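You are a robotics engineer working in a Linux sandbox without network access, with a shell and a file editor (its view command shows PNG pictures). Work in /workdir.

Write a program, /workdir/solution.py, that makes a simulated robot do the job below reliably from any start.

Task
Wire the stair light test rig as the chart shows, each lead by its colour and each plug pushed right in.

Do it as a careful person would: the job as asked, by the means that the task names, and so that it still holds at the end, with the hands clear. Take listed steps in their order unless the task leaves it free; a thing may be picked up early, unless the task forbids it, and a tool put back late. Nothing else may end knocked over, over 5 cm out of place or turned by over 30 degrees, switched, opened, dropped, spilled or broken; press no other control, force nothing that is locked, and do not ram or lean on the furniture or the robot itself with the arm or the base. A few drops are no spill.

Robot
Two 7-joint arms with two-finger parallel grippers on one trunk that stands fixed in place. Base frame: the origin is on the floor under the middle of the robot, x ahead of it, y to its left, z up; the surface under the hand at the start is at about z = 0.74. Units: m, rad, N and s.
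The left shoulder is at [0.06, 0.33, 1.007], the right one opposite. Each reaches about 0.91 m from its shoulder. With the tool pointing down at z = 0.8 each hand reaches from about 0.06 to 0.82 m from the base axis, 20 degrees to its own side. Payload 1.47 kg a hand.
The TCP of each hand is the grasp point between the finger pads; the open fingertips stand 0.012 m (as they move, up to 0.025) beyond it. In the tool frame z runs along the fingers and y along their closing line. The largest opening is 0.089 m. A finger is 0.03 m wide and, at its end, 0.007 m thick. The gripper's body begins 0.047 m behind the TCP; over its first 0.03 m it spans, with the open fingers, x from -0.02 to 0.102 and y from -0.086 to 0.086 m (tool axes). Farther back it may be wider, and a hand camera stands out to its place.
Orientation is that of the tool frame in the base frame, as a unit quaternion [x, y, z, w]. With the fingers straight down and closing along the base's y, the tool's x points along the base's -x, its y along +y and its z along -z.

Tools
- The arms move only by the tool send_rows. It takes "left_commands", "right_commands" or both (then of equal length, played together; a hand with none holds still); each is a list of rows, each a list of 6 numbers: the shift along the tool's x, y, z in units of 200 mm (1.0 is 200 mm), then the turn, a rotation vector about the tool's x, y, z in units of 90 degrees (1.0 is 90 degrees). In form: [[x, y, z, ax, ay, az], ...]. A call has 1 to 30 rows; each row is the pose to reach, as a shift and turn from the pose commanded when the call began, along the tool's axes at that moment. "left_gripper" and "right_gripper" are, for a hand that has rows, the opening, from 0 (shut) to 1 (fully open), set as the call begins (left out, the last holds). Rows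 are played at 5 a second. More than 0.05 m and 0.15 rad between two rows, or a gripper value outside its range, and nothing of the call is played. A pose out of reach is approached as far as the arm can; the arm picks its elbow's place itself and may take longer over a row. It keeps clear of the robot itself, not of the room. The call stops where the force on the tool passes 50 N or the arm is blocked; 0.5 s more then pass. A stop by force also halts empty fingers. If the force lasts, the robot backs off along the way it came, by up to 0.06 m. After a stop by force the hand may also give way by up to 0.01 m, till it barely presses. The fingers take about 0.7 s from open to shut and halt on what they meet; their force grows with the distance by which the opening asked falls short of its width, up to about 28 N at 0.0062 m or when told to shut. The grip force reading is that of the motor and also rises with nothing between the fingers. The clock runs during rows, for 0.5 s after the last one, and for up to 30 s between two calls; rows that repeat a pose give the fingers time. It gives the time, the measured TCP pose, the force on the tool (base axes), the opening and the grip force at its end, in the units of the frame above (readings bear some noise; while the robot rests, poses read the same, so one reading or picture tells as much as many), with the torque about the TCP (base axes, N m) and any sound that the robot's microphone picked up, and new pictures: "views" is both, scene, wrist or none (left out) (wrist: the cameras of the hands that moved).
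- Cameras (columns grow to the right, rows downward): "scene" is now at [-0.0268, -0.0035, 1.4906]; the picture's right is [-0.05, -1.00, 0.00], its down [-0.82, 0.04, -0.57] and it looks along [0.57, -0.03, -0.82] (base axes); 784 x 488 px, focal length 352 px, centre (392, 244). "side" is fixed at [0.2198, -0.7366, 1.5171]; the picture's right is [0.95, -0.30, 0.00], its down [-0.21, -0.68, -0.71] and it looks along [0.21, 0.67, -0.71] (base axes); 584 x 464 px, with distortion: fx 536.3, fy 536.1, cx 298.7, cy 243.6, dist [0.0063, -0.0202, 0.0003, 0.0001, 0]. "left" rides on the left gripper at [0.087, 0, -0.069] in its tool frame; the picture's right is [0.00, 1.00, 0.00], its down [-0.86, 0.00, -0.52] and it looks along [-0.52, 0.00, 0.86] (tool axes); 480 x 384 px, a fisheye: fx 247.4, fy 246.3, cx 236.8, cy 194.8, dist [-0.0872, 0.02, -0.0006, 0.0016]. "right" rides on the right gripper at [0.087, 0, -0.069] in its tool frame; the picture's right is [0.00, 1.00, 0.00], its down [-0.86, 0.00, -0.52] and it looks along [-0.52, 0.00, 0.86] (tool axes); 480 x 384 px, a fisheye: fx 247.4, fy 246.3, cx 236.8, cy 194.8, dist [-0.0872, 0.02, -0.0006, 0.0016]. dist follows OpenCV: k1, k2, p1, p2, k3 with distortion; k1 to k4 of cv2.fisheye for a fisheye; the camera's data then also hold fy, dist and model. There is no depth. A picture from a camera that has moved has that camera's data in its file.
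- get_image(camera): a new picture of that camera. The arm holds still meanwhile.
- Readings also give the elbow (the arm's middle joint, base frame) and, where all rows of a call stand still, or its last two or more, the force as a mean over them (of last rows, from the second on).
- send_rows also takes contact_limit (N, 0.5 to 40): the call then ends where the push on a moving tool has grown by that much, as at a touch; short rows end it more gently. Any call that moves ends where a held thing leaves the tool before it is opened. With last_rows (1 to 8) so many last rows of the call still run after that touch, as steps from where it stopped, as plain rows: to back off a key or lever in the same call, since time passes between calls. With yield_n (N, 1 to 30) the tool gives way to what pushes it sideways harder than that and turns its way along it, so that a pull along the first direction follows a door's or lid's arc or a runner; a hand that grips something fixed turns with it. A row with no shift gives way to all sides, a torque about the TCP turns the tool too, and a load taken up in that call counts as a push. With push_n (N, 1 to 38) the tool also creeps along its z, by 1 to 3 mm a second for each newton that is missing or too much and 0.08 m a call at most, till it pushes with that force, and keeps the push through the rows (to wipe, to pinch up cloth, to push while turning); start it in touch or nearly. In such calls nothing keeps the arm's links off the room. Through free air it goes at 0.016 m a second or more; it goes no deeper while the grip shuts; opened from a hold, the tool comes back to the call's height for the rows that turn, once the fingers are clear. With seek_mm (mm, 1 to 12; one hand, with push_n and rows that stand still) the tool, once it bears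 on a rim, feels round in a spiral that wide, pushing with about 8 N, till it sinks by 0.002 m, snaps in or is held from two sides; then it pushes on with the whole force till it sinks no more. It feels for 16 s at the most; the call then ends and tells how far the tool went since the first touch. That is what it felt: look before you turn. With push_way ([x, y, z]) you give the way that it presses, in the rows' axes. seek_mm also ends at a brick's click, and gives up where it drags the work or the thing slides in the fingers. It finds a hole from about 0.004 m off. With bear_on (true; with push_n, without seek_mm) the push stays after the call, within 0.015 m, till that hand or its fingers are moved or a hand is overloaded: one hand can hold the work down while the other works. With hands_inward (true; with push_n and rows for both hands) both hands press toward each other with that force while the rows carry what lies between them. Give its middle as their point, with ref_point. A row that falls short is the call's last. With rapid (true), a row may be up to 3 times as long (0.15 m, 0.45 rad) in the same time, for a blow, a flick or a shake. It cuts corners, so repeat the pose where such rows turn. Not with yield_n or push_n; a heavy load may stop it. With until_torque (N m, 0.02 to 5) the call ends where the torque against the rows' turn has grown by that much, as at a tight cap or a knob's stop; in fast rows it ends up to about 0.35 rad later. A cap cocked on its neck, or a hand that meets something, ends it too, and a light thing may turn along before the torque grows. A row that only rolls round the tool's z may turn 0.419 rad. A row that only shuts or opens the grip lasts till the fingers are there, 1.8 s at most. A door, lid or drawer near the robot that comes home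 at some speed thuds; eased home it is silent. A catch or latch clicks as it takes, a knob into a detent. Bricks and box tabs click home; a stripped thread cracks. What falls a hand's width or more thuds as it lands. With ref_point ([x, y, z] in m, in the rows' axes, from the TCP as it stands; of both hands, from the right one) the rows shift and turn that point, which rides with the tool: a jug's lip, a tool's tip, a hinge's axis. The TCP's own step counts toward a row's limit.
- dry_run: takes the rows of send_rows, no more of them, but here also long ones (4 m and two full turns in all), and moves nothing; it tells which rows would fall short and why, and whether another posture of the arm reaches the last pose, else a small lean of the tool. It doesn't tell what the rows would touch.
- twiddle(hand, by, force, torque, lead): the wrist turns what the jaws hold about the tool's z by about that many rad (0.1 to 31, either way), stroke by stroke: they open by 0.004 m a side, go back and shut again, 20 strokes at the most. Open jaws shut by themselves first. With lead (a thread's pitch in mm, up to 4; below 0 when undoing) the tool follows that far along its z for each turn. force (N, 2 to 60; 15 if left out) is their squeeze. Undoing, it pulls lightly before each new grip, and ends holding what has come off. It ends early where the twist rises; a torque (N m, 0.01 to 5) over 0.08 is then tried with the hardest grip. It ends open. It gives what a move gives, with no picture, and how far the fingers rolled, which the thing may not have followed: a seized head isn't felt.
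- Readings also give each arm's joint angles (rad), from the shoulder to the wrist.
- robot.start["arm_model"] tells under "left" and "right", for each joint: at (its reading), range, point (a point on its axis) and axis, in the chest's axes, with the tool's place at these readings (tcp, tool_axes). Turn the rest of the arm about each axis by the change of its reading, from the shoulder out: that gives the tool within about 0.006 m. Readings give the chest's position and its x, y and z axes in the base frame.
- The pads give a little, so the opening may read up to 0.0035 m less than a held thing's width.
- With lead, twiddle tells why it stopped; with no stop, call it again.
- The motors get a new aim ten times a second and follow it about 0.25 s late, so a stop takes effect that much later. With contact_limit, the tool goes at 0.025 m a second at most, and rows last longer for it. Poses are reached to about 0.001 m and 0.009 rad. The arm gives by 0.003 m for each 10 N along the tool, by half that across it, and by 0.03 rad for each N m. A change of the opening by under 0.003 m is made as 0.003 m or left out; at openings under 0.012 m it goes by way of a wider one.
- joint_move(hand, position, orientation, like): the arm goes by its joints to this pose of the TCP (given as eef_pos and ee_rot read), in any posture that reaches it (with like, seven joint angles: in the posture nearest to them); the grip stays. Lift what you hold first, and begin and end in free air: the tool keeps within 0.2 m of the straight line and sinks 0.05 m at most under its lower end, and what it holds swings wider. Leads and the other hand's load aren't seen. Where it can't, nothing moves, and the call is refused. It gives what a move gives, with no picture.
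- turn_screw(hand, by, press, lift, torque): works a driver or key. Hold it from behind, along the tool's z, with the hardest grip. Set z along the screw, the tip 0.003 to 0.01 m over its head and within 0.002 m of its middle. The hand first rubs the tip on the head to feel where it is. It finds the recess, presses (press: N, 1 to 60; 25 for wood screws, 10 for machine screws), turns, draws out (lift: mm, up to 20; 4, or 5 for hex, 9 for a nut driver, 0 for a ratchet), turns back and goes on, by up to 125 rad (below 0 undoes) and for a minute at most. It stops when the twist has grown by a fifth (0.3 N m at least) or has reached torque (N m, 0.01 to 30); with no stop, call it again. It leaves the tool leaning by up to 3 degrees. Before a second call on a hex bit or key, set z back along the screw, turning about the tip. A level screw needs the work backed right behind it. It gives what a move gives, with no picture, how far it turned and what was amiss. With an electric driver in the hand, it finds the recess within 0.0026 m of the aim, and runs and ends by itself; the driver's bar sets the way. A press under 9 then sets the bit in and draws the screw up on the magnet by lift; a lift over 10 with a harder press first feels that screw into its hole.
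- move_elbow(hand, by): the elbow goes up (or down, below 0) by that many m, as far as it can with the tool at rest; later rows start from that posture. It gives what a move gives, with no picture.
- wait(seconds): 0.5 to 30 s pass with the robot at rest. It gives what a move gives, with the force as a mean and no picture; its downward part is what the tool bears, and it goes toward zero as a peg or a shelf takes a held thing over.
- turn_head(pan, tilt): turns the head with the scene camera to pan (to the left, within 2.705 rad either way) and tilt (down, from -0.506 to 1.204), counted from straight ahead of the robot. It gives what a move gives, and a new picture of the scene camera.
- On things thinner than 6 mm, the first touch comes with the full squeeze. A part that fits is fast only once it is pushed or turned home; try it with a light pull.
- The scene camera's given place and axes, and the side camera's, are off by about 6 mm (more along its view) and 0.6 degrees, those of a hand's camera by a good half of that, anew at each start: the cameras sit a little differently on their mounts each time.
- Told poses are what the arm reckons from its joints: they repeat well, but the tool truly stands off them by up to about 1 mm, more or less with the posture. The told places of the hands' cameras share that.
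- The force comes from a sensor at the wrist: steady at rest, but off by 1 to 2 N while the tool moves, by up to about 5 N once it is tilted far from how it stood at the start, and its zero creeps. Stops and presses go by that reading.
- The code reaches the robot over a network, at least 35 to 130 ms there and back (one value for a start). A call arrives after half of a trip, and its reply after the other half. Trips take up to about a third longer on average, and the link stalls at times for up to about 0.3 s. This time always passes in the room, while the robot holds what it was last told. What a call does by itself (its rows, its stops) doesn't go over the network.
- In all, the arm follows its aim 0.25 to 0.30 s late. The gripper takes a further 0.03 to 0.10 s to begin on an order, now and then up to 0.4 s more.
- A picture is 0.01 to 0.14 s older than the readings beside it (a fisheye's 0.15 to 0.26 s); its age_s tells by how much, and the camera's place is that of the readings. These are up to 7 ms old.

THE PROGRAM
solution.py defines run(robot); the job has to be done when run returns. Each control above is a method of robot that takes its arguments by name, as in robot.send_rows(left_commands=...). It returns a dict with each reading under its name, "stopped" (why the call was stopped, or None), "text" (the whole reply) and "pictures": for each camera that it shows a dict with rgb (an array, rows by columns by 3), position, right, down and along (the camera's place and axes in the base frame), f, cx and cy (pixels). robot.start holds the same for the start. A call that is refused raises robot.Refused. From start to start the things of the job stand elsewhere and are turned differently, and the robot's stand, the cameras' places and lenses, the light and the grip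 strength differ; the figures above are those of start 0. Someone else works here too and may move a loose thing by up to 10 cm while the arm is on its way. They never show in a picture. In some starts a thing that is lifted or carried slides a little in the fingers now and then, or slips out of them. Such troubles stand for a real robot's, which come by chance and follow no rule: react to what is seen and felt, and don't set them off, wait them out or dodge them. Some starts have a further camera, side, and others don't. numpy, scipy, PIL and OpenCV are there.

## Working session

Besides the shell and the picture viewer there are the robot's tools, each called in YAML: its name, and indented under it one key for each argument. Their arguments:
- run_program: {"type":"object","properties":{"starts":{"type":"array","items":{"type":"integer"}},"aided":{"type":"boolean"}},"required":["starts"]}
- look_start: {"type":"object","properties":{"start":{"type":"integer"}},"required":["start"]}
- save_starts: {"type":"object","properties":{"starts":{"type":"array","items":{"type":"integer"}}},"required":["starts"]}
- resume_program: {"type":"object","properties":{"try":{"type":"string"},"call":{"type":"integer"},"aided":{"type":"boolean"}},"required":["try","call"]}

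Start 0 reads:
time: 0.0
left_eef_pos: [0.4888, 0.1164, 1.0525]
left_ee_rot: [-0.002, 1.0, 0.0, 0.0]
left_force: [0.0, 0.0, 0.0]
left_wrist_torque: [0.0, 0.0, 0.0]
left_width: 0.089
left_grip_force: 0.0
left_joint angles: [0.394, -0.002, 0.068, 1.798, 0.0, 1.346, -2.677]
left_elbow: [0.106, 0.307, 1.3001]
right_eef_pos: [0.3411, -0.1924, 1.1144]
right_ee_rot: [-0.001, 1.0, 0.0, 0.0]
right_force: [0.0, 0.0, 0.0]
right_wrist_torque: [0.0, 0.0, 0.0]
right_width: 0.089
right_grip_force: 0.1
right_joint angles: [1.103, -0.62, -0.431, 2.108, -0.246, 1.607, -2.407]
right_elbow: [0.0201, -0.457, 1.273]
chest position: [0.0, -0.0001, 1.007]
chest axes: [[1.0, 0.0004, 0.0], [-0.0004, 1.0, 0.0], [0.0, 0.0, 1.0]]
head pan, tilt: [-0.045, 0.962]
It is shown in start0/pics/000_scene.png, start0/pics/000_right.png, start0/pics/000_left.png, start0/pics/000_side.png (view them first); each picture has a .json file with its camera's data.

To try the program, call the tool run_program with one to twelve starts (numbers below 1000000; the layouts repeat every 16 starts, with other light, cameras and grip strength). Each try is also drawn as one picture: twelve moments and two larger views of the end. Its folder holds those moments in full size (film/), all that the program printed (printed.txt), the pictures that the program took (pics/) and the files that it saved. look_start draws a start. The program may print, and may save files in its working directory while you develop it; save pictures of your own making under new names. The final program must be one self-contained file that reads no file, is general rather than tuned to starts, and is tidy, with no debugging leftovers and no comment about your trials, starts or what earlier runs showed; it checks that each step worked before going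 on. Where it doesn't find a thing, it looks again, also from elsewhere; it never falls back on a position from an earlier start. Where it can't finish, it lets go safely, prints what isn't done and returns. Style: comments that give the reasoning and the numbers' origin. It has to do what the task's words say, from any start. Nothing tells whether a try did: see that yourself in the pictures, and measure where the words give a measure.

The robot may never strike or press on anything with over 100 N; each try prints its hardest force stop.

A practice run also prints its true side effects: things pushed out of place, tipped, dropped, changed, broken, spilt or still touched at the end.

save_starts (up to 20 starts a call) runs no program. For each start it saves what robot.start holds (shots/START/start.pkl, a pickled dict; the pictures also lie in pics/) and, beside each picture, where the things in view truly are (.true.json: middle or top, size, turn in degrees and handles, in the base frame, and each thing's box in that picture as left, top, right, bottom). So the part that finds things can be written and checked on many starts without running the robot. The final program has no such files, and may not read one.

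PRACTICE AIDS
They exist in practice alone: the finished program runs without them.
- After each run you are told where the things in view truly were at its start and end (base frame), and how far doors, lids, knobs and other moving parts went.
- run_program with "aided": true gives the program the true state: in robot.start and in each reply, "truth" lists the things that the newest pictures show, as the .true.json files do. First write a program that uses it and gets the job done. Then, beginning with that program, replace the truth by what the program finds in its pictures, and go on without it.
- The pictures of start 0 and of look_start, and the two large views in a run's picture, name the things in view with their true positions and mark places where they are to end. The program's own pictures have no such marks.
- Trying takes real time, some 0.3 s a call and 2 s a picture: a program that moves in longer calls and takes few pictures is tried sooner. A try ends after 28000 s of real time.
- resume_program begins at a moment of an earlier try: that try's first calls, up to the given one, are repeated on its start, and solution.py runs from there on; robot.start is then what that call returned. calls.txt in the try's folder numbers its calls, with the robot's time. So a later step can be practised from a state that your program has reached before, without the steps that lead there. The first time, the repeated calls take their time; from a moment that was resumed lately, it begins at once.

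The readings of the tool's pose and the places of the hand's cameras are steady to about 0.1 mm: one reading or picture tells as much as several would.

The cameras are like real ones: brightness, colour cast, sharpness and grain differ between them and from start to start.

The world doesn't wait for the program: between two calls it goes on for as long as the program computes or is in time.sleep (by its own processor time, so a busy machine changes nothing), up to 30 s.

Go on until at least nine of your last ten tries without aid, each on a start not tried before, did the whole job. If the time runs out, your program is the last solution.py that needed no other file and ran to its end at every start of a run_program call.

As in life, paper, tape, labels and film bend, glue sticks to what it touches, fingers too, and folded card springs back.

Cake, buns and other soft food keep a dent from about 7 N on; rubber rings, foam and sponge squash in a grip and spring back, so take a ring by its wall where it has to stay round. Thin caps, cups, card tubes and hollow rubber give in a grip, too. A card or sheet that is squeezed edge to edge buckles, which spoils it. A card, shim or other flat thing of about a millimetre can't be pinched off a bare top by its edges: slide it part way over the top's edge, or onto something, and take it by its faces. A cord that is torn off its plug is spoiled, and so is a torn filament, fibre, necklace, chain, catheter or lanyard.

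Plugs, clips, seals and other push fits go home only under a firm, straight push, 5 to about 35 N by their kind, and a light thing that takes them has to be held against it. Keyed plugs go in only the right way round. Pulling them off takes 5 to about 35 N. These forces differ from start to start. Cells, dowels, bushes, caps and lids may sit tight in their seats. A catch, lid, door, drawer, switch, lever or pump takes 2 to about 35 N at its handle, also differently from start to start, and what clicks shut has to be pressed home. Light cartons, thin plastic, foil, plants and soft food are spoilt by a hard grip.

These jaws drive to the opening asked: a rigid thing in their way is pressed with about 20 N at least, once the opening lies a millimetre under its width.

```bash
cd /workdir && ls -laR . | head -50 && cat start0/pics/*.json
```

```text
.:
total 16
drwxr-xr-x  4 agent agent 4096 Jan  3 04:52 .
drwxr-xr-x 22 root  root  4096 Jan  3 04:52 ..
drwxr-xr-x  2 agent agent 4096 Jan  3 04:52 pics
drwxr-xr-x  3 agent agent 4096 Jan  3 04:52 start0

./pics:
total 8
drwxr-xr-x 2 agent agent 4096 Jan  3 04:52 .
drwxr-xr-x 4 agent agent 4096 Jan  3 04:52 ..

./start0:
total 12
drwxr-xr-x 3 agent agent 4096 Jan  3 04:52 .
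drwxr-xr-x 4 agent agent 4096 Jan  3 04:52 ..
drwxr-xr-x 2 agent agent 4096 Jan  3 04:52 pics

./start0/pics:
total 1660
drwxr-xr-x 2 agent agent   4096 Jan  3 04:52 .
drwxr-xr-x 3 agent agent   4096 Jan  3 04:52 ..
-rw-r--r-- 1 agent agent    269 Jan  1  1970 000_left.json
-rw-r--r-- 1 agent agent 313874 Jan  1  1970 000_left.png
-rw-r--r-- 1 agent agent    273 Jan  1  1970 000_right.json
-rw-r--r-- 1 agent agent 314452 Jan  1  1970 000_right.png
-rw-r--r-- 1 agent agent    198 Jan  1  1970 000_scene.json
-rw-r--r-- 1 agent agent 581140 Jan  1  1970 000_scene.png
-rw-r--r-- 1 agent agent    277 Jan  1  1970 000_side.json
-rw-r--r-- 1 agent agent 460543 Jan  1  1970 000_side.png
{"position": [0.402, 0.1162, 1.1215], "right": [-0.0025, 1.0, -0.0007], "down": [0.8556, 0.0025, 0.5176], "along": [0.5177, 0.0007, -0.8556], "f": 247.4, "cx": 236.8, "cy": 194.8, "fy": 246.3, "dist": [-0.0872, 0.02, -0.0006, 0.0016], "model": "fisheye", "age_s": 0.24}{"position": [0.2541, -0.1931, 1.1839], "right": [-0.0003, 1.0, -0.0006], "down": [0.8556, 0.0006, 0.5177], "along": [0.5177, -0.0004, -0.8556], "f": 247.4, "cx": 236.8, "cy": 194.8, "fy": 246.3, "dist": [-0.0872, 0.02, -0.0006, 0.0016], "model": "fisheye", "age_s": 0.196}{"position": [-0.0268, -0.0035, 1.4906], "right": [-0.0451, -0.999, 0.0], "down": [-0.8194, 0.037, -0.572], "along": [0.5714, -0.0258, -0.8203], "f": 352.2, "cx": 392.0, "cy": 244.0, "age_s": 0.035}{"position": [0.2198, -0.7366, 1.5171], "right": [0.9541, -0.2996, 0.0], "down": [-0.2124, -0.6765, -0.7051], "along": [0.2112, 0.6728, -0.7091], "f": 536.3, "cx": 298.7, "cy": 243.6, "fy": 536.1, "dist": [0.0063, -0.0202, 0.0003, 0.0001, 0], "model": "radial", "age_s": 0.025}
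```

View /workdir/start0/pics/000_scene.png

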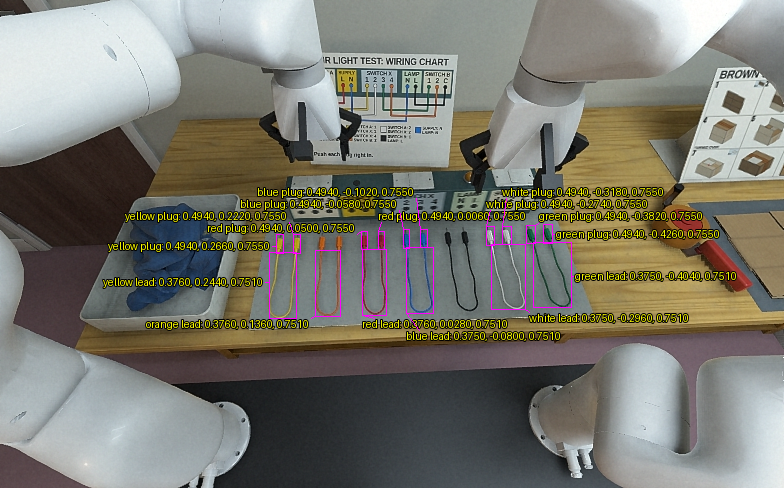

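View /workdir/start0/pics/000_right.png

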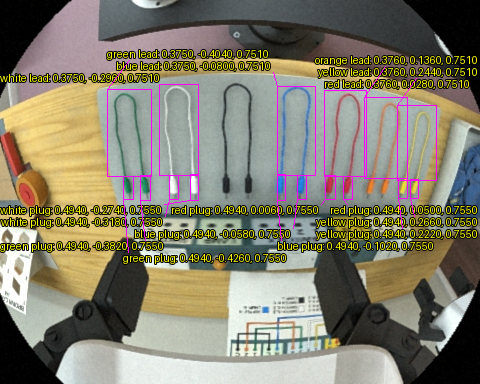

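View /workdir/start0/pics/000_left.png

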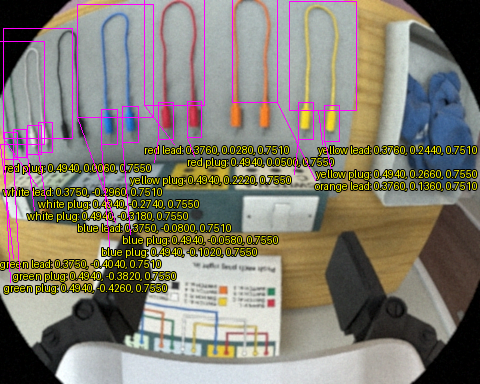

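View /workdir/start0/pics/000_side.png

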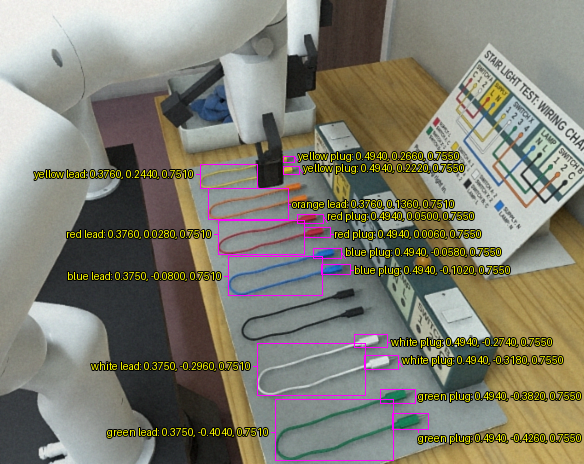

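save_starts:
  starts: [0,1,2,3,4,5,6,7,8,9,10,11,12,13,14,15]

```text
shots/0: start.pkl, pics/000_scene.true.json, pics/000_right.true.json, pics/000_left.true.json, pics/000_side.true.json
shots/1: start.pkl, pics/000_scene.true.json, pics/000_right.true.json, pics/000_left.true.json, pics/000_side.true.json
shots/2: start.pkl, pics/000_scene.true.json, pics/000_right.true.json, pics/000_left.true.json, pics/000_side.true.json
shots/3: start.pkl, pics/000_scene.true.json, pics/000_right.true.json, pics/000_left.true.json, pics/000_side.true.json
shots/4: start.pkl, pics/000_scene.true.json, pics/000_right.true.json, pics/000_left.true.json, pics/000_side.true.json
shots/5: start.pkl, pics/000_scene.true.json, pics/000_right.true.json, pics/000_left.true.json, pics/000_side.true.json
shots/6: start.pkl, pics/000_scene.true.json, pics/000_right.true.json, pics/000_left.true.json, pics/000_side.true.json
shots/7: start.pkl, pics/000_scene.true.json, pics/000_right.true.json, pics/000_left.true.json, pics/000_side.true.json
shots/8: start.pkl, pics/000_scene.true.json, pics/000_right.true.json, pics/000_left.true.json, pics/000_side.true.json
shots/9: start.pkl, pics/000_scene.true.json, pics/000_right.true.json, pics/000_left.true.json, pics/000_side.true.json
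shots/10: start.pkl, pics/000_scene.true.json, pics/000_right.true.json, pics/000_left.true.json, pics/000_side.true.json
shots/11: start.pkl, pics/000_scene.true.json, pics/000_right.true.json, pics/000_left.true.json, pics/000_side.true.json
shots/12: start.pkl, pics/000_scene.true.json, pics/000_right.true.json, pics/000_left.true.json, pics/000_side.true.json
shots/13: start.pkl, pics/000_scene.true.json, pics/000_right.true.json, pics/000_left.true.json, pics/000_side.true.json
shots/14: start.pkl, pics/000_scene.true.json, pics/000_right.true.json, pics/000_left.true.json, pics/000_side.true.json
shots/15: start.pkl, pics/000_scene.true.json, pics/000_right.true.json, pics/000_left.true.json, pics/000_side.true.json
```

```bash
cd /workdir && ls -la shots/0 shots/0/pics; cat shots/0/pics/000_scene.true.json | head -c 9000; echo; nproc; free -g; python3 -c "import cv2, scipy, numpy, PIL; print(cv2.__version__, scipy.__version__, numpy.__version__, PIL.__version__)"; python3 --version; pip list 2>/dev/null
```

```text
shots/0:
total 3016
drwxr-xr-x  3 agent agent    4096 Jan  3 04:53 .
drwxr-xr-x 18 agent agent    4096 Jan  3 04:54 ..
drwxr-xr-x  2 agent agent    4096 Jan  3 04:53 pics
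-rw-r--r--  1 agent agent 3072032 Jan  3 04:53 start.pkl

shots/0/pics:
total 1668
drwxr-xr-x 2 agent agent   4096 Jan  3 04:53 .
drwxr-xr-x 3 agent agent   4096 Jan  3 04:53 ..
-rw-r--r-- 1 agent agent    269 Jan  1  1970 000_left.json
-rw-r--r-- 1 agent agent 305023 Jan  1  1970 000_left.png
-rw-r--r-- 1 agent agent   2956 Jan  1  1970 000_left.true.json
-rw-r--r-- 1 agent agent    273 Jan  1  1970 000_right.json
-rw-r--r-- 1 agent agent 308558 Jan  1  1970 000_right.png
-rw-r--r-- 1 agent agent   2973 Jan  1  1970 000_right.true.json
-rw-r--r-- 1 agent agent    198 Jan  1  1970 000_scene.json
-rw-r--r-- 1 agent agent 586771 Jan  1  1970 000_scene.png
-rw-r--r-- 1 agent agent   2978 Jan  1  1970 000_scene.true.json
-rw-r--r-- 1 agent agent    277 Jan  1  1970 000_side.json
-rw-r--r-- 1 agent agent 457493 Jan  1  1970 000_side.png
-rw-r--r-- 1 agent agent   2978 Jan  1  1970 000_side.true.json
{"time_s": 0.0, "things": [{"name": "red lead", "centre": [0.376, 0.028, 0.751], "corners": [[0.3, 0.04, 0.75], [0.3, 0.01, 0.75], [0.467, 0.006, 0.755], [0.467, 0.05, 0.755]], "top_z": 0.755, "box": [362, 249, 386, 315]}, {"name": "red plug", "centre": [0.494, 0.05, 0.755], "size": [0.014, 0.014, 0.058], "yaw": 90.0, "tilt": 90, "foot_top_z": [0.748, 0.762], "box": [361, 231, 367, 249]}, {"name": "red plug", "centre": [0.494, 0.006, 0.755], "size": [0.014, 0.014, 0.058], "yaw": 90.0, "tilt": 90, "foot_top_z": [0.748, 0.762], "box": [378, 231, 384, 249]}, {"name": "yellow lead", "centre": [0.376, 0.244, 0.751], "corners": [[0.303, 0.259, 0.75], [0.3, 0.226, 0.75], [0.467, 0.222, 0.755], [0.467, 0.266, 0.755]], "top_z": 0.755, "box": [269, 252, 296, 318]}, {"name": "yellow plug", "centre": [0.494, 0.266, 0.755], "size": [0.014, 0.014, 0.058], "yaw": 90.0, "tilt": 90, "foot_top_z":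 [0.748, 0.762], "box": [276, 234, 283, 253]}, {"name": "yellow plug", "centre": [0.494, 0.222, 0.755], "size": [0.014, 0.014, 0.058], "yaw": 90.0, "tilt": 90, "foot_top_z": [0.748, 0.762], "box": [293, 234, 300, 253]}, {"name": "white lead", "centre": [0.375, -0.296, 0.751], "corners": [[0.301, -0.279, 0.75], [0.296, -0.311, 0.75], [0.467, -0.318, 0.755], [0.467, -0.274, 0.755]], "top_z": 0.755, "box": [491, 244, 525, 309]}, {"name": "white plug", "centre": [0.494, -0.274, 0.755], "size": [0.014, 0.014, 0.058], "yaw": 90.0, "tilt": 90, "foot_top_z": [0.748, 0.762], "box": [486, 226, 494, 245]}, {"name": "white plug", "centre": [0.494, -0.318, 0.755], "size": [0.014, 0.014, 0.058], "yaw": 90.0, "tilt": 90, "foot_top_z": [0.748, 0.762], "box": [502, 226, 511, 244]}, {"name": "blue lead", "centre": [0.375, -0.08, 0.751], "corners": [[0.3, -0.062, 0.75], [0.299, -0.098, 0.75], [0.467, -0.102, 0.755], [0.467, -0.058, 0.755]], "top_z": 0.755, "box": [406, 247, 433, 313]}, {"name": "blue plug", "centre": [0.494, -0.058, 0.755], "size": [0.014, 0.014, 0.058], "yaw": 90.0, "tilt": 90, "foot_top_z": [0.748, 0.762], "box": [403, 229, 409, 248]}, {"name": "blue plug", "centre": [0.494, -0.102, 0.755], "size": [0.014, 0.014, 0.058], "yaw": 90.0, "tilt": 90, "foot_top_z": [0.748, 0.762], "box": [420, 229, 427, 247]}, {"name": "green lead", "centre": [0.375, -0.404, 0.751], "corners": [[0.301, -0.387, 0.75], [0.296, -0.419, 0.75], [0.467, -0.426, 0.755], [0.467, -0.382, 0.755]], "top_z": 0.755, "box": [533, 242, 571, 307]}, {"name": "green plug", "centre": [0.494, -0.382, 0.755], "size": [0.014, 0.014, 0.058], "yaw": 90.0, "tilt": 90, "foot_top_z": [0.748, 0.762], "box": [526, 225, 535, 243]}, {"name": "green plug", "centre": [0.494, -0.426, 0.755], "size": [0.014, 0.014, 0.058], "yaw":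 90.0, "tilt": 90, "foot_top_z": [0.748, 0.762], "box": [543, 224, 552, 243]}, {"name": "orange lead", "centre": [0.376, 0.136, 0.751], "corners": [[0.303, 0.151, 0.75], [0.3, 0.118, 0.75], [0.467, 0.114, 0.755], [0.467, 0.158, 0.755]], "top_z": 0.755, "box": [315, 250, 340, 316]}]}
2
               total        used        free      shared  buff/cache   available
Mem:               3           0           3           0           0           3
Swap:              0           0           0
4.12.0 1.16.1 2.3.5 12.3.0
Python 3.13.15
```

```bash
cd /workdir && python3 -c "
import pickle
s=pickle.load(open('shots/0/start.pkl','rb'))
for k,v in s.items():
    if k=='pictures':
        for c,p in v.items():
            print(c,{a:(b if a!='rgb' else b.shape) for a,b in p.items()})
    else: print(k,repr(v))
"
```

```text
stopped None
text 'time: 0.0\nleft_eef_pos: [0.4888, 0.1164, 1.0525]\nleft_ee_rot: [-0.002, 1.0, 0.0, 0.0]\nleft_force: [0.0, 0.0, 0.0]\nleft_wrist_torque: [0.0, 0.0, 0.0]\nleft_width: 0.089\nleft_grip_force: 0.0\nleft_joint angles: [0.394, -0.002, 0.068, 1.798, 0.0, 1.346, -2.677]\nleft_elbow: [0.106, 0.307, 1.3001]\nright_eef_pos: [0.3411, -0.1924, 1.1144]\nright_ee_rot: [-0.001, 1.0, 0.0, 0.0]\nright_force: [0.0, 0.0, 0.0]\nright_wrist_torque: [0.0, 0.0, 0.0]\nright_width: 0.089\nright_grip_force: 0.1\nright_joint angles: [1.103, -0.62, -0.431, 2.108, -0.246, 1.607, -2.407]\nright_elbow: [0.0201, -0.457, 1.273]\nchest position: [0.0, -0.0001, 1.007]\nchest axes: [[1.0, 0.0004, 0.0], [-0.0004, 1.0, 0.0], [0.0, 0.0, 1.0]]\nhead pan, tilt: [-0.045, 0.962]'
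time 0.0
left_eef_pos [0.4888, 0.1164, 1.0525]
left_ee_rot [-0.002, 1.0, 0.0, 0.0]
left_force [0.0, 0.0, 0.0]
left_wrist_torque [0.0, 0.0, 0.0]
left_width 0.089
left_grip_force 0.0
left_joint angles [0.394, -0.002, 0.068, 1.798, 0.0, 1.346, -2.677]
left_elbow [0.106, 0.307, 1.3001]
right_eef_pos [0.3411, -0.1924, 1.1144]
right_ee_rot [-0.001, 1.0, 0.0, 0.0]
right_force [0.0, 0.0, 0.0]
right_wrist_torque [0.0, 0.0, 0.0]
right_width 0.089
right_grip_force 0.1
right_joint angles [1.103, -0.62, -0.431, 2.108, -0.246, 1.607, -2.407]
right_elbow [0.0201, -0.457, 1.273]
chest position [0.0, -0.0001, 1.007]
chest axes [[1.0, 0.0004, 0.0], [-0.0004, 1.0, 0.0], [0.0, 0.0, 1.0]]
head pan, tilt [-0.045, 0.962]
scene {'position': array([-0.0268, -0.0035,  1.4906]), 'right': array([-0.0451, -0.999 ,  0.    ]), 'down': array([-0.8194,  0.037 , -0.572 ]), 'along': array([ 0.5714, -0.0258, -0.8203]), 'f': 352.2, 'cx': 392.0, 'cy': 244.0, 'age_s': 0.035, 'rgb': (488, 784, 3)}
right {'position': array([ 0.2541, -0.1931,  1.1839]), 'right': array([-3.e-04,  1.e+00, -6.e-04]), 'down': array([8.556e-01, 6.000e-04, 5.177e-01]), 'along': array([ 5.177e-01, -4.000e-04, -8.556e-01]), 'f': 247.4, 'cx': 236.8, 'cy': 194.8, 'fy': 246.3, 'dist': array([-0.0872,  0.02  , -0.0006,  0.0016]), 'model': 'fisheye', 'age_s': 0.196, 'rgb': (384, 480, 3)}
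left {'position': array([0.402 , 0.1162, 1.1215]), 'right': array([-2.5e-03,  1.0e+00, -7.0e-04]), 'down': array([0.8556, 0.0025, 0.5176]), 'along': array([ 5.177e-01,  7.000e-04, -8.556e-01]), 'f': 247.4, 'cx': 236.8, 'cy': 194.8, 'fy': 246.3, 'dist': array([-0.0872,  0.02  , -0.0006,  0.0016]), 'model': 'fisheye', 'age_s': 0.24, 'rgb': (384, 480, 3)}
side {'position': array([ 0.2198, -0.7366,  1.5171]), 'right': array([ 0.9541, -0.2996,  0.    ]), 'down': array([-0.2124, -0.6765, -0.7051]), 'along': array([ 0.2112,  0.6728, -0.7091]), 'f': 536.3, 'cx': 298.7, 'cy': 243.6, 'fy': 536.1, 'dist': array([ 0.0063, -0.0202,  0.0003,  0.0001,  0.    ]), 'model': 'radial', 'age_s': 0.025, 'rgb': (464, 584, 3)}
arm_model {'left': {'at': [0.39444, -0.0014, 0.06754, 1.79717, 0.00052, 1.34565, -2.67664], 'range': [[-3.05433, 3.05433], [-2.02458, 2.05949], [-3.05433, 3.05433], [-0.05236, 3.15905], [-3.05433, 3.05433], [-1.65806, 3.10669], [-3.05433, 3.05433]], 'point': [[0.06, 0.33, 0.0], [0.06, 0.33, 0.0], [0.0596, 0.3302, 0.293], [0.1066, 0.3067, 0.2931], [0.4209, 0.1502, 0.2922], [0.4209, 0.1502, 0.2922], [0.489, 0.1163, 0.1952]], 'axis': [[0.0, 0.0, -1.0], [0.3843, 0.9232, 0.0], [0.0013, -0.0005, -1.0], [0.4458, 0.8951, 0.0001], [-0.8725, 0.4346, 0.2232], [0.4457, 0.8952, -0.0005], [0.0001, 0.0005, 1.0]], 'slides': [False, False, False, False, False, False, False], 'tcp': [0.489, 0.1162, 0.0454], 'tool_axes': [[-1.0, -0.0029, 0.0001], [-0.0029, 1.0, -0.0005], [-0.0001, -0.0005, -1.0]]}, 'right': {'at': [1.10305, -0.62046, -0.43057, 2.10783, -0.24592, 1.60832, -2.40629], 'range': [[-3.05433, 3.05433], [-2.02458, 2.05949], [-3.05433, 3.05433], [-0.05236, 3.15905], [-3.05433, 3.05433], [-1.65806, 3.10669], [-3.05433, 3.05433]], 'point': [[0.06, -0.33, 0.0], [0.06, -0.33, 0.0], [-0.0168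, -0.482, 0.2384], [0.0203, -0.4573, 0.2661], [0.2845, -0.2434, 0.3542], [0.2845, -0.2434, 0.3542], [0.3409, -0.1924, 0.2572]], 'axis': [[0.0, 0.0, 1.0], [-0.8926, 0.4509, 0.0], [-0.2621, -0.5189, 0.8137], [-0.658, 0.7129, 0.2427], [0.7407, 0.6708, 0.0376], [-0.6713, 0.7412, -0.0006], [0.0005, -0.0003, -1.0]], 'slides': [False, False, False, False, False, False, False], 'tcp': [0.3409, -0.1924, 0.1074], 'tool_axes': [[-1.0, -0.0007, -0.0005], [-0.0007, 1.0, -0.0003], [0.0005, -0.0003, -1.0]]}}
```

```bash
cd /workdir && mkdir -p v && python3 -c "
from PIL import Image
import os
for cam in ['scene','side']:
  for g in range(4):
    ims=[Image.open(f'shots/{i}/pics/000_{cam}.png') for i in range(4*g,4*g+4)]
    w=max(i.size[0] for i in ims);h=max(i.size[1] for i in ims)
    M=Image.new('RGB',(2*w,2*h))
    for k,i in enumerate(ims): M.paste(i,((k%2)*w,(k//2)*h))
    M.save(f'v/{cam}{g}.png')
im=Image.open('shots/0/pics/000_scene.png').crop((240,40,600,340)).resize((1440,1200),Image.LANCZOS).save('v/a.png')
im=Image.open('shots/0/pics/000_side.png').crop((200,30,584,464)).resize((384*3,434*3),Image.LANCZOS).save('v/b.png')
"
python3 - <<'E'
import json,glob
names=set()
for f in glob.glob('/workdir/shots/*/pics/*.true.json'):
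    for t in json.load(open(f))['things']: names.add(t['name'])
print(names)
E
```

```text
{'yellow plug', 'white plug', 'blue lead', 'red lead', 'yellow lead', 'white lead', 'green lead', 'green plug', 'red plug', 'orange lead', 'blue plug'}
```

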